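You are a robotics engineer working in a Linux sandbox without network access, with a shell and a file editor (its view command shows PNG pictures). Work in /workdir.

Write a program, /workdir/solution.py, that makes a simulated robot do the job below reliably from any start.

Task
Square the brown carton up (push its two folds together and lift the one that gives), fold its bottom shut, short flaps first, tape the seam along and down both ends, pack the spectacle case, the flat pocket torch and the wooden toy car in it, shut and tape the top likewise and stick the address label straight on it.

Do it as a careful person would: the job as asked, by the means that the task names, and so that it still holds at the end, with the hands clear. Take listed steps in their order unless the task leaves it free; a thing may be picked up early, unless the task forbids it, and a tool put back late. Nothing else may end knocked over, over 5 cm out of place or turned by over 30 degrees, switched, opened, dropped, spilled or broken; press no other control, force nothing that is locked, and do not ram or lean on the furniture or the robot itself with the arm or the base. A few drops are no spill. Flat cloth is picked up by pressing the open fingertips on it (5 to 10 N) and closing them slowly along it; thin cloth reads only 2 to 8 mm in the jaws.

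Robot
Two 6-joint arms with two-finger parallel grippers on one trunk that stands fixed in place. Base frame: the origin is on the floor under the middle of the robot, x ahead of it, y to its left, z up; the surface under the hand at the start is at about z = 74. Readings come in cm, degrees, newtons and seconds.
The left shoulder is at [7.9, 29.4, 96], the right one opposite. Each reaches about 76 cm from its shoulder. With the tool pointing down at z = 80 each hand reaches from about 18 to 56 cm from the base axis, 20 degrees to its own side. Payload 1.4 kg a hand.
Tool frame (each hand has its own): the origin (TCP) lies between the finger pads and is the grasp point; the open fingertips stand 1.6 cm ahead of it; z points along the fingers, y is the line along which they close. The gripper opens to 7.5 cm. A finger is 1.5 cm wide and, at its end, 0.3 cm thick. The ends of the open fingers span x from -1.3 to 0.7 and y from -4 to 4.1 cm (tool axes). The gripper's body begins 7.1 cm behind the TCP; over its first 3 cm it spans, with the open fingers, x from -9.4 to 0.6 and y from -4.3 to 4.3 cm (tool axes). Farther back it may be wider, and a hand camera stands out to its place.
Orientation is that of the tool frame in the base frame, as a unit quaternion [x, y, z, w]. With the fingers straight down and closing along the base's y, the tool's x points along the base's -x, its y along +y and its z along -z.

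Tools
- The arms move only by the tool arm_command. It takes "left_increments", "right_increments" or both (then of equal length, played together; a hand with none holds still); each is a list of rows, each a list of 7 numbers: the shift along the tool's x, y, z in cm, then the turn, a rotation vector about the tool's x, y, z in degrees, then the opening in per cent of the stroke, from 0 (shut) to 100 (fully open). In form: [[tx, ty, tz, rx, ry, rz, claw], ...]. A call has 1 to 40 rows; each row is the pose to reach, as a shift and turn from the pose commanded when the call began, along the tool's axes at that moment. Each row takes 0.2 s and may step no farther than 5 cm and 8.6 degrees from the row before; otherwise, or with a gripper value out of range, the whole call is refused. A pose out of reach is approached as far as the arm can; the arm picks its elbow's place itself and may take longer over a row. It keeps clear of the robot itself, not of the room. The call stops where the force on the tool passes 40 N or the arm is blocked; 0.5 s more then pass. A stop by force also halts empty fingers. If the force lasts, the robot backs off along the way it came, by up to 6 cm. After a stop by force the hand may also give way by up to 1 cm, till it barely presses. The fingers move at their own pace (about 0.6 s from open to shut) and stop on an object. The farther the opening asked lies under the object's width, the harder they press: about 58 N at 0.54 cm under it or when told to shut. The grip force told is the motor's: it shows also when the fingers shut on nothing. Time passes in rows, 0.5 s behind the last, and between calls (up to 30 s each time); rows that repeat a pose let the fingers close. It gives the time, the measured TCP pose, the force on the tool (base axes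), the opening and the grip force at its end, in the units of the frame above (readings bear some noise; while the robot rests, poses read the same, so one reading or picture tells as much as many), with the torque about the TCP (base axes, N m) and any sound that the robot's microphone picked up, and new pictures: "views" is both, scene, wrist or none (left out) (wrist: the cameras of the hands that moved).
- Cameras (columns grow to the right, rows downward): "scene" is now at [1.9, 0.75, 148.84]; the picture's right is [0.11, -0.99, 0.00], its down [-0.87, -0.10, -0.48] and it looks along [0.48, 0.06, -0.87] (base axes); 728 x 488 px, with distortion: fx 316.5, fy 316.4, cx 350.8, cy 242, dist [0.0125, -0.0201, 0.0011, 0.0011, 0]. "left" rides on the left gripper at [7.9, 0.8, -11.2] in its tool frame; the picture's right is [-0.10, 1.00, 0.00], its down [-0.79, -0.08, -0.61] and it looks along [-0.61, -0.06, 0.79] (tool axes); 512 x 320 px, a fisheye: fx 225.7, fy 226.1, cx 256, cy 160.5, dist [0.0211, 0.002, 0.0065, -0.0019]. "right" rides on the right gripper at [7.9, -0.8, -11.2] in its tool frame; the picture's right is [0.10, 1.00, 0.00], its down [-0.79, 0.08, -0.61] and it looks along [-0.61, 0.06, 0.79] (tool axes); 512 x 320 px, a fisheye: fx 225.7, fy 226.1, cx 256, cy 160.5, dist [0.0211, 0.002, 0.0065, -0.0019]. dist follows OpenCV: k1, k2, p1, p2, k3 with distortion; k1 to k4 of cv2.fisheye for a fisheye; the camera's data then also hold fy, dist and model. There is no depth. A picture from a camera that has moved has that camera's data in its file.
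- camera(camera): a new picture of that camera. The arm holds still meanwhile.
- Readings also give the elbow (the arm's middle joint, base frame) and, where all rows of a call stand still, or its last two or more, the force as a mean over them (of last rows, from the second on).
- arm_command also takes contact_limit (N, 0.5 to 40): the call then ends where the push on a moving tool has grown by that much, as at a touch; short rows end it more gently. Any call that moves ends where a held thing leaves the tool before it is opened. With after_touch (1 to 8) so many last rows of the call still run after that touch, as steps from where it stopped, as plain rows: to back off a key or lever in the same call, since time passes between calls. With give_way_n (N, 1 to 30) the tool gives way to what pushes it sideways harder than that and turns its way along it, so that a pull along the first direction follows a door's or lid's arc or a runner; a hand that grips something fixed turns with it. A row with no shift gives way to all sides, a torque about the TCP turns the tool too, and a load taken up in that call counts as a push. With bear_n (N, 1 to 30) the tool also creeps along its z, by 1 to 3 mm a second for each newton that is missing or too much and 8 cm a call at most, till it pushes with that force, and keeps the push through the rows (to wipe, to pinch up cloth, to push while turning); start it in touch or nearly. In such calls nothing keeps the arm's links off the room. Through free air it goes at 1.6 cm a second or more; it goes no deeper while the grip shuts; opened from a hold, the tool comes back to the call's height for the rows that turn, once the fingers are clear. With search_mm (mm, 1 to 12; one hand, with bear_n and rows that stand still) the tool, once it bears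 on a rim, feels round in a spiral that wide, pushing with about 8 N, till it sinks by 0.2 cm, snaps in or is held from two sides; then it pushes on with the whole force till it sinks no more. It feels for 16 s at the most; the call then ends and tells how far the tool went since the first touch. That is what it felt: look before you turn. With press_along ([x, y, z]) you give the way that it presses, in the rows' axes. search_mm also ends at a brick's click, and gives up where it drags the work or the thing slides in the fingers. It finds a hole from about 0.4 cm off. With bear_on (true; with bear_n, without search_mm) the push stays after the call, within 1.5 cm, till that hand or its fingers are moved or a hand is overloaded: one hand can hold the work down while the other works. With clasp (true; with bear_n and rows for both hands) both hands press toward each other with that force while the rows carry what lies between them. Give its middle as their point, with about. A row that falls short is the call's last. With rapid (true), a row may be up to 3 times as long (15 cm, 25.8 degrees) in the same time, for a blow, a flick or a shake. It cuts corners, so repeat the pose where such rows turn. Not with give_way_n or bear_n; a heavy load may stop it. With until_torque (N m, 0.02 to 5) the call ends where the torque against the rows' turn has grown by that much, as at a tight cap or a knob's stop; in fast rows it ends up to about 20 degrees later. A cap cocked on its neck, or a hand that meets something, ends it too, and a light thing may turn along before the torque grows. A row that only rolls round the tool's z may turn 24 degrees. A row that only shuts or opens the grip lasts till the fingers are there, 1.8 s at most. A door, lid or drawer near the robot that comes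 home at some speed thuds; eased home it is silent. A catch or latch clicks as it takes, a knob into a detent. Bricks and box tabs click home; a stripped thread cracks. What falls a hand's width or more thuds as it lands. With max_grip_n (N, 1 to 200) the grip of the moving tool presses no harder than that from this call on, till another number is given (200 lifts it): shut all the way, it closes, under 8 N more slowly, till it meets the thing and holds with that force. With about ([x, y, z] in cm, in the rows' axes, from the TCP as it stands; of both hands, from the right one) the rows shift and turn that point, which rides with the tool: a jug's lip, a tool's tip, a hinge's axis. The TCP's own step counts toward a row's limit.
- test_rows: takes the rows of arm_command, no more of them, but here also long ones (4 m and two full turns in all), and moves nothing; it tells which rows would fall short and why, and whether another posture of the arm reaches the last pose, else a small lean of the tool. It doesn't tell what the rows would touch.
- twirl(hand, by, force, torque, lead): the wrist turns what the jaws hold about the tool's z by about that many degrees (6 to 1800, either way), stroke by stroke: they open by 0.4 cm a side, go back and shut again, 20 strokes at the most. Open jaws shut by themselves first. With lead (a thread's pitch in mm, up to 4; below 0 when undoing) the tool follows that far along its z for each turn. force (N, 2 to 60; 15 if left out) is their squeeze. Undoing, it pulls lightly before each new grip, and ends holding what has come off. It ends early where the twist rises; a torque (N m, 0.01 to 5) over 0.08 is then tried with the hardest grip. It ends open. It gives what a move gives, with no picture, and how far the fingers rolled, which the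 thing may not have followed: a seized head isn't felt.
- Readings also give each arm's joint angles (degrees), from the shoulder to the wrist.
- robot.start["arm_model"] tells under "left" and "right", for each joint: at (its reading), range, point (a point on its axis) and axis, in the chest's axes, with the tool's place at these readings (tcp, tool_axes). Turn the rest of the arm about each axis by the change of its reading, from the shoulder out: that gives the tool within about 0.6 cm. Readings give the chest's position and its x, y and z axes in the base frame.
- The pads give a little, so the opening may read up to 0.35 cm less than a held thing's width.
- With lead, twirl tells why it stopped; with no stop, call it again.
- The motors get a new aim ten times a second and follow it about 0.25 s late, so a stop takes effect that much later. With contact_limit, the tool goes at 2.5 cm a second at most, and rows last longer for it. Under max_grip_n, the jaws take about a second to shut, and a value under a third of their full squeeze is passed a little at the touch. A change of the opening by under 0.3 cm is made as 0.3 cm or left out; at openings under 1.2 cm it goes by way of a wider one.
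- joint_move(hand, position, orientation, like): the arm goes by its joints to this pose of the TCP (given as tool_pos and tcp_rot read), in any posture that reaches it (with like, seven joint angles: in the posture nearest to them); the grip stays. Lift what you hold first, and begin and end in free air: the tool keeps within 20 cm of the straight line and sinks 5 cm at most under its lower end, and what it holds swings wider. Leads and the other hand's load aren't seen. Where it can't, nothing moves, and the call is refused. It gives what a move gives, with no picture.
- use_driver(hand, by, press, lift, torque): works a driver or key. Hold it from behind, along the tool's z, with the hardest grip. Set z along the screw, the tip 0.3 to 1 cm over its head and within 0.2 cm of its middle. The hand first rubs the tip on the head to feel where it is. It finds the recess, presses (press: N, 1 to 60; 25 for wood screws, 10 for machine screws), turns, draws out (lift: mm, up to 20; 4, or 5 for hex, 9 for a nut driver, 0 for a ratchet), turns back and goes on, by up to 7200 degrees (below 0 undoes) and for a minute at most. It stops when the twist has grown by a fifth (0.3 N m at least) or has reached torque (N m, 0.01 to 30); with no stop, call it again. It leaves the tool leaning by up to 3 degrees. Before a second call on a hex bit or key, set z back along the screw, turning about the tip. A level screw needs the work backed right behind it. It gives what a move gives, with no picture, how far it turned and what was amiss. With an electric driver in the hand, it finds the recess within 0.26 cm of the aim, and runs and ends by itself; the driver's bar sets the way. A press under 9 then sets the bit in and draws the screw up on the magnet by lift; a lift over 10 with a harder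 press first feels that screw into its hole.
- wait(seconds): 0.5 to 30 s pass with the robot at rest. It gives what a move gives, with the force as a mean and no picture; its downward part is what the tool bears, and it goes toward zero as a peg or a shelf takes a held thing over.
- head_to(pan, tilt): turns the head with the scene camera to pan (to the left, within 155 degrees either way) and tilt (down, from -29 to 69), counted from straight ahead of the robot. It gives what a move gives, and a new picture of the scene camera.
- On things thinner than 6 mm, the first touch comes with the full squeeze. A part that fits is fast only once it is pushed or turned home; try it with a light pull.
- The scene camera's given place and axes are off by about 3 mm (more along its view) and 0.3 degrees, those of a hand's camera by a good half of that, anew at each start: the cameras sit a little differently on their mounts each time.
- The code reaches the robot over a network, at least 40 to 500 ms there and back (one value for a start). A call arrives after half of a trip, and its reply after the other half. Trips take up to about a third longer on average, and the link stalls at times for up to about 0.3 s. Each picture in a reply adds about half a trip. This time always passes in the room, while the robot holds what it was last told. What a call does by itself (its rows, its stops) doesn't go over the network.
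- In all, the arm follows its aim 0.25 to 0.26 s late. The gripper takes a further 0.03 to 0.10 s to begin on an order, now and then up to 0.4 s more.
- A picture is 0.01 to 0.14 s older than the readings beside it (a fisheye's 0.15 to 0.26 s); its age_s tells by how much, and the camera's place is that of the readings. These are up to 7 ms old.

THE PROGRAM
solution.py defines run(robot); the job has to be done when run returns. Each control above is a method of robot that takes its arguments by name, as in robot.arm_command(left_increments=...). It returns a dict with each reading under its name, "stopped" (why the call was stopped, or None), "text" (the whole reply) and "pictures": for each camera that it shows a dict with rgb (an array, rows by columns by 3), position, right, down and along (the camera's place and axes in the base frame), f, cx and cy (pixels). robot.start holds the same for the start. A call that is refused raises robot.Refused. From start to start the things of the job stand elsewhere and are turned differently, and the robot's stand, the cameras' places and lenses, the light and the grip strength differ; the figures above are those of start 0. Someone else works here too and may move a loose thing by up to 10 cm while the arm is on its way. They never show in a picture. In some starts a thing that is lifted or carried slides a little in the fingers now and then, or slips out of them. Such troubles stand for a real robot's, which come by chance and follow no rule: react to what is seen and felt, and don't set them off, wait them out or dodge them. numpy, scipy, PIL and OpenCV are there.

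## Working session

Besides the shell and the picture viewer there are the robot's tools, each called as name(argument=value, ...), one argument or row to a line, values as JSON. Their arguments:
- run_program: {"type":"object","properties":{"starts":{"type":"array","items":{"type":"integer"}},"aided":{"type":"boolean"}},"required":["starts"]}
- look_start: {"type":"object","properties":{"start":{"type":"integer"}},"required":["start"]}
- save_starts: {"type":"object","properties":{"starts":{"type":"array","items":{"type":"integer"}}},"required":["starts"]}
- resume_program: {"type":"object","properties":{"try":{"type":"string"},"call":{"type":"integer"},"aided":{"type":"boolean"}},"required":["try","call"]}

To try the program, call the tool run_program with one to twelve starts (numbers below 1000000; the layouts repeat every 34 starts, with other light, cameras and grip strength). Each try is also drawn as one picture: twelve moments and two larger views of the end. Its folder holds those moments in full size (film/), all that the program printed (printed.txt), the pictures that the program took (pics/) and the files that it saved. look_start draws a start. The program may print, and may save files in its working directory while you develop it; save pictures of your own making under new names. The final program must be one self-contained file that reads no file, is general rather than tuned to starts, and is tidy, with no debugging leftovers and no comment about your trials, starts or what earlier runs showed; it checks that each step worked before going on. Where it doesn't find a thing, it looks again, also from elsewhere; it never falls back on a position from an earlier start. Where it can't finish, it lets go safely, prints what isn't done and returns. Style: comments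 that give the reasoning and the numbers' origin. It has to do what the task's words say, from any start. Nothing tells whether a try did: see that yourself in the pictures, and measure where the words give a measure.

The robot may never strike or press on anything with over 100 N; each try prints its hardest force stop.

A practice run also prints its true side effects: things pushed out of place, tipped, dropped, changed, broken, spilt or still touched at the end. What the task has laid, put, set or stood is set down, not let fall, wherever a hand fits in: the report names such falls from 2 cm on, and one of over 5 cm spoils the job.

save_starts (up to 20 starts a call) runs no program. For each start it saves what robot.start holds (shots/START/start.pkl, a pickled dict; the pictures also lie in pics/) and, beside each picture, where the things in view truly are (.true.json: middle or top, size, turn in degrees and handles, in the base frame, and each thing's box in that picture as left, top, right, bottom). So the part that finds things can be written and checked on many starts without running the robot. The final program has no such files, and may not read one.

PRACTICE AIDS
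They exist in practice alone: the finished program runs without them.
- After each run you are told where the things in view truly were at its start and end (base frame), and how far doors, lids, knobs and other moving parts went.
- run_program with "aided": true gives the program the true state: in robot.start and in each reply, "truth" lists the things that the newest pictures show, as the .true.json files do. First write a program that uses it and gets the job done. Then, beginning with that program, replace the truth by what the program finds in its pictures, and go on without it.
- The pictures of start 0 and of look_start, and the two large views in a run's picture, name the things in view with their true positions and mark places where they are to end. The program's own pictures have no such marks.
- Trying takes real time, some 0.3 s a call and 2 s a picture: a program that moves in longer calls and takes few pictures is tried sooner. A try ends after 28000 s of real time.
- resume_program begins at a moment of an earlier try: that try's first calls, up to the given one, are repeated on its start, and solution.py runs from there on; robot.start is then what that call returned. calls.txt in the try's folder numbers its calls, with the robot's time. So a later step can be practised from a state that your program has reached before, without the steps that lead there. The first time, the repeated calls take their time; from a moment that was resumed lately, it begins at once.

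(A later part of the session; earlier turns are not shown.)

```bash
cd /workdir && cat src/see.py src/steps2.py
```

```text
# ---------------------------------------------------------------- seeing
# Colours as log(red / green) and log(blue / green), less those of the table. That cancels the
# light and the camera's cast: what is left varies by about 0.03.
TINTS = {"table": (0, 0), "card": (0.4, -0.16), "tape": (0.6, -0.5), "red": (0.98, 0.28), "blue": (-0.22, 0.55),
         "lime": (-0.6, -0.5), "grey": (0.17, 0.17), "floor": (0.7, 0)}


def log_colours(rgb):
    c = np.log(cv2.GaussianBlur(rgb, (0, 0), 0.8).astype(np.float32) + 4)
    return np.dstack([c[..., 0] - c[..., 1], c[..., 2] - c[..., 1], c[..., 1]])


def table_colour(rgb):
    """The colour of the dull green table, or None if hardly any of it shows."""
    c = log_colours(rgb)
    green = (np.abs(c[..., 0] + 0.18) < 0.15) & (np.abs(c[..., 1] + 0.3) < 0.2)
    return np.median(c[green], 0) if green.mean() > 0.03 else None


def corners(block):
    return apply(block.T, np.array(list(itertools.product((-1, 1), repeat=3))) * block.half)


def prism(T, outline, low, high):
    """The points of an outline in the xy plane of T, at two heights."""
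    return apply(T, [[x, y, z] for x, y in outline for z in (low, high)])


def oblong(length, width, round_by=0.0):
    return [(i * (length / 2 - a), j * (width / 2 - b)) for i in (-1, 1) for j in (-1, 1)
            for a, b in ((round_by, 0), (0, round_by))]


def circle(x, y, radius):
    return [(x + radius * cos(a), y + radius * sin(a)) for a in range(0, 360, 20)]


def lying(x, y, yaw):
    return pose([x, y, TABLE], rot(Z, yaw))


def grown(mask, by):
    return cv2.dilate(mask.astype(np.uint8), cv2.getStructuringElement(cv2.MORPH_ELLIPSE, (2 * by + 1,) * 2)) > 0


class Sight(View):
    """A view whose pixels are sorted by colour. Things are found by fitting their outlines to these."""

    def __init__(self, pic, table, tcp=None):
        super().__init__(pic)
        self.tcp = tcp  # of the hand that carries the camera
        c = log_colours(self.rgb) - table
        self.light = c[..., 2]
        self.kinds = np.argmin([np.hypot(c[..., 0] - a, c[..., 1] - b) for a, b in TINTS.values()], 0)
        # The fingers are so dark that their tint means nothing.
        self.kinds[self.light < -2.0] = list(TINTS).index("grey")

    def mask(self, *names):
        return np.isin(self.kinds, [list(TINTS).index(name) for name in names])

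    def draw(self, solids, window=None, zoom=1):
        """The silhouette of convex solids, each given by its points, within a window (x, y, width, height)."""
        x, y, w, h = window or (0, 0, *self.kinds.shape[::-1])
        canvas = np.zeros((h * zoom, w * zoom), np.uint8)
        px = ((self.project(np.vstack(solids)) - (x, y) + 0.5) * zoom - 0.5) * 16
        for part in np.split(px.round().astype(np.int32), np.cumsum([len(s) for s in solids])[:-1]):
            cv2.fillConvexPoly(canvas, cv2.convexHull(part), 1, shift=4)
        return canvas

    def behind(self, spheres, margin=1.5):
        """The pixels that these balls may cover."""
        cube = np.array([unit(d) for d in itertools.product((-1, 0, 1), repeat=3) if any(d)])
        ahead = [b for b in spheres if (b[:3] - self.T[:3, 3]) @ self.T[:3, 2] > b[3] + margin]
        return self.draw([b[:3] + (b[3] + margin) * cube for b in ahead]) > 0 if ahead else self.kinds < 0

    def blobs(self, mask, z, least):
        """The middles, on the level z, of the three largest patches that cover at least so many square cm."""
        _, _, stats, middles = cv2.connectedComponentsWithStats(mask.astype(np.uint8))
        found = []
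        for i in 1 + np.argsort(-stats[1:, 4])[:3]:
            p = self.on_plane(middles[i], z * Z)[0]
            if stats[i, 4] * (np.linalg.norm(p - self.T[:3, 3]) / self.K[0, 0]) ** 2 > least:
                found.append(p)
        return found

    def fit(self, score, solids, starts, spread):
        """The parameters whose silhouette gathers the most score (1 for the thing, -1 against it, 0 unknown).

        The search begins at the best of the starts; what the picture leaves open stays there. Also gives
        the shares of the silhouette that speak for it and against it.
        """
        score, spread = score.astype(np.float32), np.asarray(spread, float)
        start = np.asarray(max(starts, key=lambda p: score[self.draw(solids(*p)) > 0].sum()), float)
        window = cv2.boundingRect(grown(self.draw(solids(*start)), 25).astype(np.uint8))
        x, y, w, h = window
        if not w:
            return start, 0.0, 1.0
        zoom = 3 if w * h < 12000 else 2
        fine = cv2.resize(score[y:y + h, x:x + w], None, fx=zoom, fy=zoom)

        def loss(p):
            inside = self.draw(solids(*p), window, zoom)
            return 5 * np.sum(((p - start) / spread) ** 2) - cv2.mean(fine, inside)[0] * cv2.countNonZero(inside) / zoom**2

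        best = start
        for size in (1, -0.5, 0.25):
            simplex = np.vstack([best, best + np.diag(spread * size)])
            options = dict(initial_simplex=simplex, xatol=0.05, fatol=0.5, maxfev=70 * len(start))
            best = minimize(loss, best, method="Nelder-Mead", options=options).x
        inside = fine[self.draw(solids(*best), window, zoom) > 0]
        return (best, np.mean(inside > 0.5), np.mean(inside < -0.5)) if len(inside) else (start, 0.0, 1.0)

    def search(self, score, solids, seeds, yaws, least, long=False):
        """The pose on the table of a thing whose solids(pose) lie round one of the seeds, or None.

        A hand is tilted by some degrees against its reading. To its camera the table then seems tilted, which would
        misplace a long thing by 3 cm if it were not fitted too.
        """
        def seen(x, y, yaw, *tilt):
            T = lying(x, y, yaw)
            return solids(pose(self.tcp, from_rotvec([*tilt, 0])) @ shifted(T, -self.tcp) if tilt else T)

        count = 5 if long and self.fisheye else 3
        for p in seeds:
            found, share, against = self.fit(score, seen, [(p[0], p[1], yaw, 0, 0)[:count] for yaw in yaws], (2, 2, 12, 3, 3)[:count])
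            if share > least and against < 0.12:
                return lying(*found[:3])
        return None

    def table(self):
        """The outline of the table top in the base frame."""
        solid = cv2.morphologyEx(self.mask("table").astype(np.uint8), cv2.MORPH_OPEN, np.ones((7, 7)))
        hull = cv2.convexHull(cv2.findNonZero(solid))
        return cv2.convexHull(self.on_plane(hull[:, 0], TABLE * Z)[:, :2].astype(np.float32))


# The things to pack: colour and size.
GOODS = {"spectacle case": ("red", (14.8, 5.2, 3.4)), "wooden toy car": ("lime", (9.6, 4.9, 3.8)),
         "flat pocket torch": ("blue", (10.0, 5.0, 3.0))}


def good_solids(name, T):
    length, width, height = GOODS[name][1]
    if name == "wooden toy car":  # a low body between the wheels, with a cabin on it
        return [prism(T, oblong(9.2, 3.2), 1.0, 2.3), prism(T, oblong(3.4, 2.8), 2.3, height - 0.2)]
    return [prism(T, oblong(length, width, 0.7), 0.4, height - 0.4)]


def find_good(name, sight, allowed):
    own = sight.mask(GOODS[name][0]) & allowed
    seeds = sight.blobs(own, TABLE + 2, 12)
    return sight.search(own * 1.0 - sight.mask("table"), partial(good_solids, name), seeds, range(0, 180, 15), 0.45)


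# The tape gun's frame has its origin in the roller, x from the handle toward the roller, y to the side
# of the roll, and z along the roller. Sizes from the pictures.
ROLLER, ROLL, ROLL_RADIUS, HANDLE_Y, GUN_HALF = 1.2, vec(-10.45, 5.75, 0), 5.3, 3.2, 2.9
GUN_WEIGHT, GUN_MIDDLE = 4.5, vec(-13, 4.5, 0)


def gun_solids(G):
    handle = [(x - 23.05, y + HANDLE_Y) for x, y in oblong(13.1, 2.2)]
    return [prism(G, circle(*ROLL[:2], ROLL_RADIUS), -2.45, 2.45), prism(G, handle, -1.6, 1.6)]


def gun_blocks(G):
    return [Block(G @ pose([-8, 5, 0]), (18, 12.5, 5.8)), Block(G @ pose([-23, HANDLE_Y, 0]), (13, 2.4, 3.4))]


def find_gun(sight, allowed):
    own = sight.mask("tape", "blue") & allowed
    from_roll = pose(GUN_HALF * Z - ROLL)
    seeds = sight.blobs(sight.mask("tape") & allowed, TABLE + 4, 15)
    T = sight.search(own * 1.0 - sight.mask("table"), lambda T: gun_solids(T @ from_roll), seeds, range(0, 360, 10), 0.6, True)
    return None if T is None else T @ from_roll


def flat_solids(T):
    return [prism(T, oblong(LENGTH + WIDTH, HEIGHT + 2 * FLAP - 0.3), 0.1, 1.1)]


def find_flat_carton(sight, allowed):
    """The middle of the flat carton, with x along its walls toward the robot's right."""
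    own = sight.mask("card") & allowed
    seeds = sight.blobs(own, TABLE + 1, 300)
    return sight.search(own * 1.0 - sight.mask("table"), flat_solids, seeds, range(-170, -9, 10), 0.5)


# The label, with x toward its yellow head, lies on top of its feeder and juts out at the other end.
LABEL, FEEDER = (11.4, 7.6), (11.8, 12.0, 7.5)


def label_solids(T):
    return [prism(T, oblong(*LABEL), 0, 0)]


def feeder_blocks(label):
    return [Block(label @ pose([2.6, 0, -FEEDER[2] / 2]), FEEDER), Block(label, (*LABEL, 0.2))]


def find_label(sight, allowed):
    z = TABLE + FEEDER[2]
    white = sight.mask("grey") & (sight.light > 0.15) & allowed
    head = sight.mask("tape") & grown(white, 6)
    # Closing the mask fills the print in.
    own = ~grown(~grown(white | head, 3), 3)
    for p in sight.blobs(head, z, 2):
        def solids(T):
            return [prism(T @ pose([-4.7, 0, 0]), oblong(*LABEL), FEEDER[2], FEEDER[2])]
        T = sight.search(own * 2.0 - 1, solids, [p], range(0, 360, 10), 0.85)
        if T is not None:
            return T @ pose([-4.7, 0, FEEDER[2]])
    return None


# The leaflet stands like a roof, with x pointing away from the robot: its width, front foot, ridge and back foot.
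LEAFLET, FOOT, RIDGE, BACK = 42.0, vec(-10.4, 0, 0), vec(5.3, 0, 26.5), vec(8.9, 0, 0)


def leaflet_solids(T):
    return [apply(T, [p + side * LEAFLET / 2 * Y for side in (-1, 1) for p in (FOOT, RIDGE, BACK)])]


def leaflet_blocks(T):
    return [Block(T @ pose((p + RIDGE) / 2, frame(RIDGE - p, y=Y)), (0.6, LEAFLET, np.linalg.norm(RIDGE - p)))
            for p in (FOOT, BACK)]


def find_leaflet(sight, allowed):
    own = (sight.mask("grey") & (sight.light > 0.1) | sight.mask("card", "tape")) & allowed
    seeds = sight.blobs(own, TABLE + 3, 150)
    return sight.search(own * 1.0 - sight.mask("table"), leaflet_solids, seeds, range(-40, 41, 10), 0.1)


def upright_blocks(size, T):
    return [Block(T @ pose(size[2] / 2 * Z), size)]


# For each thing: how it is found, its outline for the cameras and its room for the arms. They are looked
# for in this order, since the later ones share colours with the earlier ones.
Kind = namedtuple("Kind", "find solids blocks")
KINDS = {"carton": Kind(find_flat_carton, flat_solids, partial(upright_blocks, (LENGTH + WIDTH, HEIGHT + 2 * FLAP, 1.2))),
         "tape gun": Kind(find_gun, gun_solids, gun_blocks),
         **{name: Kind(partial(find_good, name), partial(good_solids, name), partial(upright_blocks, size))
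            for name, (_, size) in GOODS.items()},
         "leaflet": Kind(find_leaflet, leaflet_solids, leaflet_blocks),
         "label": Kind(find_label, label_solids, feeder_blocks)}


# ---------------------------------------------------------------- loose things
HOVER = 4.5  # the finger ends then pass 2 cm over the tallest of the goods


def good_grip(end, lean, along=0.0, side=0.0):
    """The hand across a thing's width, leaning toward one end, with the finger ends 1.1 cm over the table."""
    R = rot(X, side) @ frame(vec(end * sin(lean), 0, -cos(lean)), x=-end * X)
    return pose([-end * along, 0, 1.1 + 1.6 * cos(lean) + 0.6 * sin(abs(lean)) + 2 * sin(abs(side))], R)


def gun_grip(lean, along, flip, side=0.0):
    """The hand on the gun's handle, leaning toward the roller. With flip -1 the camera is on the roller's side."""
    return pose([along, HANDLE_Y, -0.3 + sin(abs(side))], rot(X, side) @ frame(vec(sin(lean), 0, -cos(lean)), y=flip * Y))


# Only with this grip, near the roll and with the camera forward, does the wrist reach all along the seam.
TAPING_GRIP = gun_grip(20, -19.5, -1)


def come_down(T):
    return [shifted(T, HOVER * Z), T]


def take(job, name, plan, widths, force):
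    """Picks a thing up and gives the hand and its grip, which plan(place) chooses.

    The hand's own camera has the last word, as the thing may have been moved and the hand is not quite where it reads.
    """
    for _ in range(6):
        place = job.places[name]
        hand, grip = plan(place)
        job.opening[hand] = OPEN
        job.travel(hand, come_down(place @ grip)[0])
        if not job.find(name, job.look(hand)):
            job.search(name)
            continue
        if differ(job.places[name] @ grip, place @ grip, 2.5, 15):
            continue
        over, goal = come_down(job.places[name] @ grip)
        job.settle({hand: over}, turn=True)
        job.move(hand, job.ahead(hand, goal), step=1.2)
        job.settle({hand: goal}, 0.4)
        job.jaws(hand, 0, max_grip_n=force)
        if widths[0] < job.width(hand) < widths[1]:
            job.remove(name)
            job.load[hand] = filled(KINDS[name].blocks(inv(grip) @ pose(0 * Z)))
            return hand, grip
        let_go(job, hand)
    raise Failed("cannot get hold of the " + name)


def let_go(job, hand, opening=OPEN, rise=HOVER + 1):
    job.jaws(hand, opening, max_grip_n=200)
    job.load[hand] = job.load[hand][:0]
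    job.move(hand, shifted(job.aim[hand], rise * Z))


def set_down(job, name, hand, grip, place):
    over, goal = come_down(place @ grip)
    job.travel(hand, over, step=3, turn=6)
    job.move(hand, shifted(goal, 1.2 * Z), step=1.5)
    job.move(hand, shifted(job.ahead(hand, goal), -0.1 * Z), step=0.6, hold=1)
    let_go(job, hand)
    job.put(name, place)
    job.park(hand)


def again_if_lost(step):
    """Repeats a step with a loose thing if that slipped out of the fingers, once it is found again."""
    def repeated(job, name, *args):
        for left in range(3, -1, -1):
            try:
                return step(job, name, *args)
            except Stopped as stop:
                holding = [hand for hand in HANDS if len(job.load[hand])]
                if not left or holding and "left the tool" not in str(stop):
                    raise
                for hand in holding:
                    let_go(job, hand, rise=2)
                job.search(name)
    return repeated


def good_grips(job, name, place, hand, upright=False):
    """The grips with which a hand can take a good there, the best first, each with its score."""
    found = []
    choices = [(0, 6), [0], [0]] if upright else [(0, 15, 30, 42, 50), np.linspace(0, GOODS[name][1][0] / 2 - 2, 3), (0, -12, 12)]
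    for end, lean, along, side in itertools.product((1, -1), *choices):
        grip, cost = good_grip(end, lean, along, side), 0.015 * lean + 0.3 * along + 0.08 * abs(side)
        score = min(2.0, job.rate(hand, come_down(place @ grip), OPEN, [name], floor=-3)) - cost
        if score > -4:
            found.append(Plan(score, hand, grip))
    return sorted(found, key=lambda plan: -plan.score)


def take_good(job, name, plan):
    width = GOODS[name][1][1]
    # The car's body is 1.7 cm narrower than its wheels.
    hand, grip = take(job, name, plan, (width - 2.3, width + 0.7), 35)
    job.move(hand, shifted(job.aim[hand], HOVER * Z), step=1.5)
    return hand, grip


def out_of_the_way(job, name, place):
    """How far a thing at this place is from the room that the work needs."""
    spheres = filled(KINDS[name].blocks(place))
    free = room(spheres, [bench_room(job)])
    return min(free, apart(spheres, job.reserved) - 1) if len(job.reserved) and free > -9 else free


def lies_clear(job, name, place):
    """The gun's handle may jut out over the table's edge, for the gun rests on its roll."""
    blocks = KINDS[name].blocks(place)
    return job.inside_edge(corners(blocks[0])) > 1.5 and room(filled(blocks), job.others(name)) > 2


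def moving_plan(job, name, wanted):
    """The hand, the grip and the nearest free spot that is wanted(place) for one of the goods."""
    start, best = job.places[name], Plan(-99.0, None, None)
    spots = [lying(*spot) for spot in itertools.product(range(22, 62, 3), range(-9, 52, 3), range(0, 360, 30))]
    suits = lru_cache(None)(lambda i: lies_clear(job, name, spots[i]) and wanted(spots[i]))
    for score, hand, grip in sorted((plan for hand in HANDS for plan in good_grips(job, name, start, hand)[:6]),
                                    key=lambda plan: -plan.score):
        if score > best.score + 0.5:
            plan = job.choose(hand, lambda i: solve(hand, spots[i] @ grip)[1] > 3 and suits(i) and come_down(spots[i] @ grip),
                              [range(len(spots))], cost=lambda i: 0.015 * math.dist(spots[i][:2, 3], start[:2, 3]),
                              enough=2.0, opening=OPEN, skip=[name], mates=job.shapes(other(hand), [PARKED[other(hand)]] * 2))
            if min(score, plan.score) > best.score:
                best = Plan(min(score, plan.score), (hand, grip), spots[plan.choice[0]])
    return best


@again_if_lost
def move_good(job, name, wanted):
    plans = []

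    def plan(place):
        plans.append(feasible(moving_plan(job, name, wanted), "move the " + name, -4))
        job.park(other(plans[-1].choice[0]))
        return plans[-1].choice

    set_down(job, name, *take_good(job, name, plan), plans[-1].way)


def gun_at(x, y, yaw):
    """The lying gun whose handle is gripped at (x, y)."""
    return lying(x, y, yaw) @ pose([19.5, -HANDLE_Y, GUN_HALF])


def take_gun(job, plan):
    def noted(place):
        job.gun_spot = place
        return "right", plan(place)

    grip = take(job, "tape gun", noted, (1.6, 3.0), 200)[1]
    if job.gun_home is None:
        job.gun_home = job.gun_spot
    job.move("right", shifted(job.aim["right"], (HOVER + 1) * Z), step=1.5)
    return grip


@again_if_lost
def move_gun(job, name, goals):
    """Lays the gun at the first of the goals that the hand reaches well, with a grip that suits both places.

    Where the handle lies across the arm's reach, the hand has to lean sideways; the jaws then turn the gun with them.
    """
    plans = []

    def plan(place):
        def way(i, lean, along, flip, first, last):
            return come_down(place @ gun_grip(lean, along, flip, first)) + come_down(goals[i] @ gun_grip(lean, along, flip, last))

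        def cost(i, lean, along, flip, first, last):
            return 0.1 * i + 0.01 * abs(lean - 20) - 0.15 * (along + 21) + 0.06 * (abs(first) + abs(last))

        choices = [range(len(goals)), range(-10, 51, 10), (-21, -24, -26), (1, -1), (0, -9, 9, -18, 18), (0, -8, 8)]
        plans.append(feasible(job.choose("right", way, choices, cost, enough=1.5, opening=OPEN, skip=[name]), "move the tape gun", -2.5))
        return gun_grip(*plans[-1].choice[1:5])

    take_gun(job, plan)
    i, lean, along, flip, _, last = plans[-1].choice
    set_down(job, name, "right", gun_grip(lean, along, flip, last), goals[i])


def gun_ready(job):
    """The spot nearest to the gun, out of the way, where it can be taken with the taping grip."""
    start = (job.places["tape gun"] @ TAPING_GRIP)[:2, 3]

    def way(*place):
        gun = gun_at(*place)
        good = solve("right", gun @ TAPING_GRIP)[1] > 4 and lies_clear(job, "tape gun", gun)
        good = good and out_of_the_way(job, "tape gun", gun) > 1.5
        return good and come_down(gun @ TAPING_GRIP) + come_down(gun @ gun_grip(30, -21, 1))

    return job.choose("right", way, [range(20, 50, 2), range(-78, -44, 2), range(-20, 91, 10)], enough=2.0, opening=OPEN,
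                      cost=lambda x, y, yaw: 0.02 * math.dist((x, y), start) + 0.005 * abs(yaw), skip=["tape gun"])


def ready_gun(job):
    """Moves the gun out of the way and within reach of the taping grip, unless it lies so."""
    gun = job.places["tape gun"]
    if out_of_the_way(job, "tape gun", gun) < 0 or job.rate("right", come_down(gun @ TAPING_GRIP), OPEN, ["tape gun"]) < 0.6:
        spot = gun_at(*feasible(gun_ready(job), "lay the tape gun ready").choice)
        move_gun(job, "tape gun", [spot])


def make_room(job):
    """Moves aside the loose things that are in the way. Tells whether there were any."""
    names = [name for name in [*GOODS, "tape gun"] if name in job.places and out_of_the_way(job, name, job.places[name]) < 0]
    for name in sorted(names, key=lambda n: -job.places[n][1, 3]):
        if name in GOODS:
            move_good(job, name, lambda place: out_of_the_way(job, name, place) > 2.5)
        else:
            ready_gun(job)
    return bool(names)


def return_gun(job):
    """Lays the gun back where it was, or as near to that as the hand reaches."""
    home, middle = job.gun_home, apply(job.gun_home, GUN_MIDDLE)
    nearer = unit((BASE["right"] - middle) * vec(1, 1, 0))
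    for tries, leeway in enumerate((2, 3.2, 3.6, 4.2)):
        job.search("tape gun")
        if not differ(job.places["tape gun"] @ pose(GUN_MIDDLE), home @ pose(GUN_MIDDLE), leeway, 5.5 * leeway):
            return
        if tries < 3:
            move_gun(job, "tape gun", [shifted(turned(home, Z, turn, middle), by * nearer)
                                       for by in (0, 1.2, 2.4) for turn in (0, -8, -16)])
    raise Failed("the tape gun is not back in its place")
```

```bash
cd /workdir && cat src/steps4.py
```

```text
# ---------------------------------------------------------------- shutting an end
LONG_REST = 41  # where the long flaps spring back to
KEPT = 0.57  # the share of a bend that a crease keeps if it has lasted 10 s


def iron(p, azimuth, steeper=0):
    """Finger ends at p, pointing down so far that the fingers' slanted edge lies level for 11 cm behind them."""
    return pointing(p, 54 + steeper, azimuth, 180)


@again_if_missed
def bend_right_flap(job):
    """Takes the right short flap by its edge and bends it in as far as the hand fits between the long flaps.

    A push could not begin this: the finger ends slide on the flaps from about 8 degrees on, and the soft tube shears away.
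    """
    carton = job.carton

    def way(last, *choice):
        held = [carton.hinge(0, share * last) @ pinch(*choice, reach=7.2) for share in (0, 0.3, 0.55, 0.8, 1)]
        return [shifted(held[0], 4.5 * Z)] + held

    work = [carton.but(shear=90).folded(0, 90).blocks()] * 6
    plan = feasible(job.choose("right", way, [(55, 50, 45), (-3, -1.5, 0, 1.5, 3), range(-30, 31, 10), (1, -1)], enough=2.0,
                               opening=[OPEN] * 2 + [0.4] * 4, skip=["carton"], work=work,
                               cost=lambda last, along, slant, flip: 0.1 * (55 - last)), "bend a short flap")
    grasp_flap(job, "right", OPEN, plan.way[:2])
    job.move("right", *plan.way[2:], step=1.2, turn=4)
    job.call("wait", seconds=10)
    job.move("right", *plan.way[4:2:-1], step=1.2, turn=5)
    job.put_carton(carton.folded(0, KEPT * plan.choice[0]))
    off_flap(job, "right", 0)


@again_if_missed
def iron_right_flap(job, last):
    """Presses straight down on the bent flap's edge, which needs no second hand. Down between the walls, the
    flap squares the tube, and it keeps it so."""
    carton, first = job.carton.but(shear=90), job.carton.upper[0]
    angles = (first, first, 50, 70, 88, last)
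    tips = [carton.on_flap(0, a, FLAP) + 4.3 * carton.seam + up * Z for a, up in zip(angles, (2.5, -0.7, -0.7, -0.7))]
    tips += [carton.on_flap(0, 88, 4.5), carton.on_flap(0, last, 6)]

    def way(swing, steeper):
        return [iron(p, bearing(carton.seam) + swing, steeper * share) for p, share in zip(tips, (0, 0, 0, 0, 0.4, 1))]

    plan = feasible(job.choose("right", way, [(0, -8, 8), (10, 15, 20)], opening=0, skip=["carton"],
                               work=[carton.folded(0, 170).blocks()] * 6, cost=lambda swing, _: 0.05 * abs(swing)), "press a short flap")
    arrive(job, "right", 0, plan.way[0])
    job.move("right", *[job.ahead("right", T) for T in plan.way[1:]], step=1.2)
    job.call("wait", seconds=10)
    job.move("right", *plan.way[4::-1], step=1.5)
    job.put_carton(carton.folded(0, KEPT * last))


@again_if_missed
def push_left_flap(job, last):
    """The left hand pushes its short flap in, close to the near long flap by which the right hand holds the carton."""
    angles = (-10, 0, 25, 50, 75, 90, last)
    cartons = [job.carton.folded(2, max(a, 0)) for a in angles]

    def way(pitch, steeper, swing, roll):
        found = [pointing(job.carton.on_flap(2, a, 6.3, 3.5, 1.5 if a < 0 else 0.3), pitch + steeper * max(a, 0) / last,
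                          bearing(job.carton.seam) - swing, roll) for a in angles]
        return found + [shifted(found[3], 4 * Z)]

    plan = feasible(job.choose("left", way, [(15, 30), (15, 30, 45), (0, 15, 30), range(-90, 91, 45)], opening=0, enough=2.5,
                               cost=lambda pitch, steeper, swing, roll: 0.02 * swing + 0.005 * abs(roll), skip=["carton"],
                               work=[c.blocks() for c in cartons + cartons[3:4]], mates=[job.body("right")] * 8), "fold a short flap")
    arrive(job, "left", 0, plan.way[0])
    pushes = [loaded("left", job.ahead("left", T), (-4 * job.carton.flap(2, a)[2], T[:3, 3])) for T, a in zip(plan.way[2:], angles[2:])]
    job.move("left", job.ahead("left", plan.way[1]), *pushes, step=1.2)
    job.call("wait", seconds=5)
    job.move("left", *plan.way[5:2:-1], plan.way[-1], step=1.5)
    job.put_carton(job.carton.folded(2, KEPT * last))


@again_if_missed
def pinch_long_flap(job, k):
    """Takes a long flap near its left end, from along its crease, and gives the hand's pose for any angle of it."""
    carton, toward = job.carton, (1 if k == 1 else -1)
    first = carton.upper[k]

    def held(angle, slant, flip):
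        return carton.hinge(k, angle) @ pinch(8.7 * toward, -slant * toward, flip, 5.5)

    def way(*choice):
        return [drawn_back(held(first, *choice), 5.5)] + [held(angle, *choice) for angle in (first, 30, 55, 78)]

    shut = carton.folded(0, 90).folded(2, 90)
    work = [shut.folded(k, a).blocks() for a in (first, first, 30, 55, 70)]
    plan = feasible(job.choose("left", way, [(90, 80, 70, 60, 50), (1, -1)], opening=[5, 5, 1, 1, 1], skip=["carton"],
                               work=work, mates=[job.body("right")] * 5, cost=lambda slant, flip: 0.1 * (90 - slant)),
                    "take a long flap", -2)
    grasp_flap(job, "left", 5.5, plan.way[:2])
    return lambda angle: held(angle, *plan.choice)


def spread_near_flap(job):
    """The right hand bends its flap out of the way and leaves it."""
    grip = inv(job.carton.hinge(3)) @ job.aim["right"]
    job.move("right", *[job.carton.hinge(3, SPREAD * share) @ grip for share in (0.5, 1)], step=1.2, turn=5, hold=8)
    job.put_carton(job.carton.folded(3, 0.45 * SPREAD))
    job.move("right", job.carton.hinge(3) @ grip, step=1.2, turn=5)
    off_flap(job, "right", 3)


def hold_short_flaps(job, held):
    """Lays the slanted edge of the right hand's fingers across both short flaps and presses them level.

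    Left as they spring back, they would jam the first long flap.
    """
    carton = job.carton
    level = carton.middle + (HEIGHT / 2 - 0.1) * Z

    def way(swing, lean, aside):
        edge = level - aside * carton.across
        T = turned(iron(edge + 5.6 * heading(bearing(carton.seam) + swing), bearing(carton.seam) + swing), carton.seam, lean, edge)
        return [shifted(T, up * Z) for up in (11, 6, 0)]

    work = [carton.blocks()] + [carton.folded(0, 120).folded(2, 120).folded(1, a).blocks() for a in (0, 20)]
    plan = feasible(job.choose("right", way, [(0, 8, 16), (0, 10, 20), (0, 1, 2, 3)], opening=0, skip=["carton"], work=work,
                               mates=job.shapes("left", [held(32)] * 3), cost=lambda swing, lean, aside: 0.02 * (swing + lean)),
                    "hold the short flaps")
    job.opening["right"] = 0
    job.travel("right", plan.way[0])
    low = job.ahead("right", plan.way[2])
    job.move("right", loaded("right", low, (-7 * Z, level)), step=1.2, hold=2)
    return plan.way[0]


def finish_long_flap(job, k, held, start):
    """Folds as far as the finger under the flap allows, and waits there: a crease keeps more of a bend that lasts."""
    job.move("left", *[held(a) for a in np.linspace(start, 79, 6)[1:]], step=1.2, turn=4)
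    job.call("wait", seconds=10)
    job.move("left", held(60), held(LONG_REST), step=1.2, turn=5)
    job.put_carton(job.carton.folded(k, LONG_REST))
    steer(job, "left")
    job.jaws("left", 3)
    job.move("left", drawn_back(job.aim["left"], 6), step=1.5)
    see_again(job)


def looks_shut(job):
    """Whether the dark gap between the short flaps is covered."""
    carton, sight = see_again(job), job.look()
    middle = sight.draw([prism(carton.T, oblong(7, WIDTH - 4), *[HEIGHT / 2 + CARD] * 2)]) > 0
    middle &= ~sight.behind(job.body("left"), 0.5)
    dark = sight.light < np.percentile(sight.light[sight.mask("card") & grown(middle, 30)], 80) - 1.0
    if TRACE: print("   dark", (dark & middle).sum(), middle.sum())
    return np.count_nonzero(dark & middle) <= 0.15 * np.count_nonzero(middle)


@again_if_missed
def press_long_flaps(job):
    """Presses the long flaps down with a finger on each, near their left ends, and stays there."""
    carton = job.carton
    shut = carton.but(upper=None)
    top = carton.middle + (HEIGHT / 2 + CARD) * Z - 7 * carton.seam
    plan = feasible(job.choose("left", lambda pitch: [pointing(top + up * Z, pitch, bearing(carton.seam)) for up in (7.5, 0)],
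                               [(25, 35, 45, 55)], cost=lambda pitch: 0.02 * abs(pitch - 38), opening=OPEN, skip=["carton"],
                               work=[carton.blocks(), shut.blocks()]), "press the long flaps")
    arrive(job, "left", OPEN, plan.way[0])
    job.settle({"left": plan.way[0]}, turn=True)
    low = job.ahead("left", plan.way[1])
    job.move("left", low, loaded("left", low, (-16 * Z, top)), step=1, hold=2)
    # Nearer to the seam the fingers have more lever on the flaps.
    job.opening["left"] = 3
    job.move("left", loaded("left", low, (-14 * Z, top)), hold=4)
    job.put_carton(shut)
    if job.tip("left")[2] > top[2] + 1.6 or not looks_shut(job):
        job.move("left", low, plan.way[0], step=1.5)
        job.put_carton(carton)
        see_again(job)
        raise Missed("the long flaps do not go down")


def shut_end(job):
    """Short flaps, then long flaps."""
    bend_right_flap(job)
    see_again(job, 8)
    # The goods leave room for the flaps to go 16 degrees past level.
    last = 106 if job.carton.lower is None else 120
    iron_right_flap(job, last)
    see_again(job)
    take_near_flap(job, [at_bench(job, job.carton, 90)])
    steer(job, "right")
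    push_left_flap(job, last)
    held = pinch_long_flap(job, 1)
    spread_near_flap(job)
    see_again(job)
    above = hold_short_flaps(job, held)
    job.move("left", held(15), held(32), step=1.2, turn=4)
    job.move("right", above, step=2)
    job.put_carton(job.carton.folded(0, 88).folded(2, 88))
    job.park("right")
    finish_long_flap(job, 1, held, 32)
    finish_long_flap(job, 3, pinch_long_flap(job, 3), job.carton.upper[3])


# ---------------------------------------------------------------- taping
END = LENGTH / 2 + CARD + ROLLER  # from the carton's middle to the roller on an end wall
TAIL = 5.0  # the tape goes this far down the ends, as on the leaflet


class Seam:
    """The roller's place is given by how far it is along the seam, from the middle toward the left end, and how high
    over the top. The gun hangs nose down and leans back by so many degrees."""

    def __init__(self, carton):
        self.top, self.way = carton.middle + (HEIGHT / 2 + CARD) * Z, -carton.seam

    def hand(self, along, height, lean, forward=0.0, down=0.0):
        """The command for that pose of the gun, with these pushes (N) at the roller."""
        nose = self.way * sin(lean) - Z * cos(lean)
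        G = pose(self.top + along * self.way + height * Z, frame(cross(Z, self.way), x=nose))
        return loaded("right", G @ TAPING_GRIP, (forward * self.way - down * Z, G[:3, 3]), (GUN_WEIGHT * Z, apply(G, GUN_MIDDLE)))

    def roller(self, job):
        p = (job.at("right") @ inv(TAPING_GRIP))[:3, 3] - self.top
        return p @ self.way, p[2]


def pin_plan(job, seam, lean):
    """The left finger ends on the far long flap, clear of the gun's way over the left half."""
    run = [(1, ROLLER, -10), (5, ROLLER, -25), (8, ROLLER, lean), (END + 1, 0, lean), (END, -TAIL, lean), (END + 5, -TAIL, lean + 20)]
    mates = job.shapes("right", [seam.hand(*stage) for stage in run])
    carton = job.carton

    def way(along, pitch, azimuth, roll):
        return [pointing(seam.top + along * seam.way + 5.8 * carton.across, pitch, azimuth, roll)] * len(run)

    return feasible(job.choose("left", way, [(-2, 2, 6, 9), (20, 35, 50), range(-125, -39, 15), (0, -45, 45, -90, 90)],
                               cost=lambda along, pitch, azimuth, roll: 0.003 * abs(roll) + 0.02 * abs(along - 3), opening=0,
                               skip=["carton"], work=[carton.blocks()] * len(run), mates=mates), "hold the carton for the tape", -2)


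def draw_tape(job):
    """Up the right end, along the seam and down the left end, where the blade cuts the tape.

    Tells whether it sounded like one strip: the tape rips as it is laid and snaps where a strip ends.
    """
    seam = Seam(job.carton)
    stages = [(8, ROLLER), (END, -1), (END, -TAIL)]
    lean = next((a for a in (-52, -49, -46) if all(solve("right", seam.hand(*s, a, -2.5))[1] > 3 for s in stages)), -44)
    pin = pin_plan(job, seam, lean).way[0]

    def go(*stages, step=0.6, **options):
        job.move("right", *[seam.hand(*stage) for stage in stages], step=step, turn=3, **options)
        if TRACE: print("   go", np.round(stages[-1], 1), np.round(seam.roller(job), 1), true_roller(job, seam), job.now["text"].partition("heard:")[2].split("\n")[0])
        return seam.roller(job)

    # The wrist gives 1.4 cm a newton along the seam, so a push finds the wall wherever it exactly is. The tape
    # needs about 3 N to stick.
    job.travel("right", seam.hand(-END - 5, -TAIL - 0.5, 8), step=2.5, turn=5)
    job.heard.clear()
    wall = go((-END, -TAIL - 0.5, 8, 3), step=1, hold=2)[0]
    wall = go((wall, -TAIL - 0.5, 8, 4), hold=1)[0]
    go((wall, -2, 8, 4))
    begun = "rip" in job.heard
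    for height in np.arange(-1.6, 3.7, 0.4):
        if go((wall, height, 8, 3.5))[0] > wall + 1.5:
            break
    else:
        raise Failed("the roller did not get over the carton's edge")
    level = go((-7, height, 3, 0, 4), (-4, height, -3, 0, 4))[1]
    level = go((1, level, -10, 0, 5))[1]
    # Half the seam holds the flaps, so the left hand can make way.
    job.move("left", shifted(job.at("left"), 2 * Z + 2 * seam.way), shifted(job.at("left"), 5 * Z + 6 * seam.way))
    job.opening["left"] = 0
    job.travel("left", shifted(pin, 4 * Z))
    job.move("left", loaded("left", job.ahead("left", pin), (-16 * Z, apply(pin, TIP))), step=1, hold=2)
    # The roller is up to 2 cm from where it reads, and that changes with the lean. So the gun takes the lean for
    # the end wall while it still feels the top.
    end = END + np.clip(wall + END, -1.5, 1.5)
    for along, tilt in ((4, -24), (6, -38), (7.5, lean)):
        level = go((end - END + along, level, tilt, 0, 5))[1]
    under = level - ROLLER
    go((end - 0.5, level, lean, 0, 5.5), step=0.4)
    go((end + 1, under - 1, lean))
    end = go((end - 1.5, under - 1, lean, -3), hold=2)[0]
    go((end, under - 0.7, lean, -4.5), hold=2)
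    go((end, under - TAIL, lean, -4))
    whole = begun and "snap" not in job.heard
    job.heard.clear()
    for tilt in range(lean + 8, -5, 6):
        go((end, under - TAIL, tilt, -3.5))
        if "snap" in job.heard:
            break
    go((end + 6, under - TAIL, tilt), (end + 6, 6, tilt / 2), step=1.5)
    job.move("left", shifted(job.at("left"), 5 * Z))
    return whole and "snap" in job.heard


def tape_shows(job):
    """Whether the head sees tape on every centimetre of the seam and of the first 3 cm down the left end."""
    carton, sight = job.carton, job.look()
    top = carton.middle + (HEIGHT / 2 + CARD) * Z
    spots = [top + along * carton.seam for along in range(-10, 11)]
    spots += [top - (LENGTH / 2 + CARD) * carton.seam - down * Z for down in (0, 1, 2, 3)]
    px = sight.project([[p + aside * carton.across for aside in (-1, 0, 1)] for p in spots]).round().astype(int)
    return bool(sight.mask("tape")[px[..., 1], px[..., 0]].any(1).all())


def tape_seam(job):
    """Tapes the folded end while the left hand holds it shut, and goes over it again if the strip has a gap."""
    for _ in range(3):
        take_gun(job, lambda place: TAPING_GRIP)
        press_long_flaps(job)
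        whole = draw_tape(job)
        set_down(job, "tape gun", "right", TAPING_GRIP, job.gun_spot)
        job.park("left")
        see_again(job)
        if whole and tape_shows(job):
            return
    raise Failed("the tape does not cover the seam")
```

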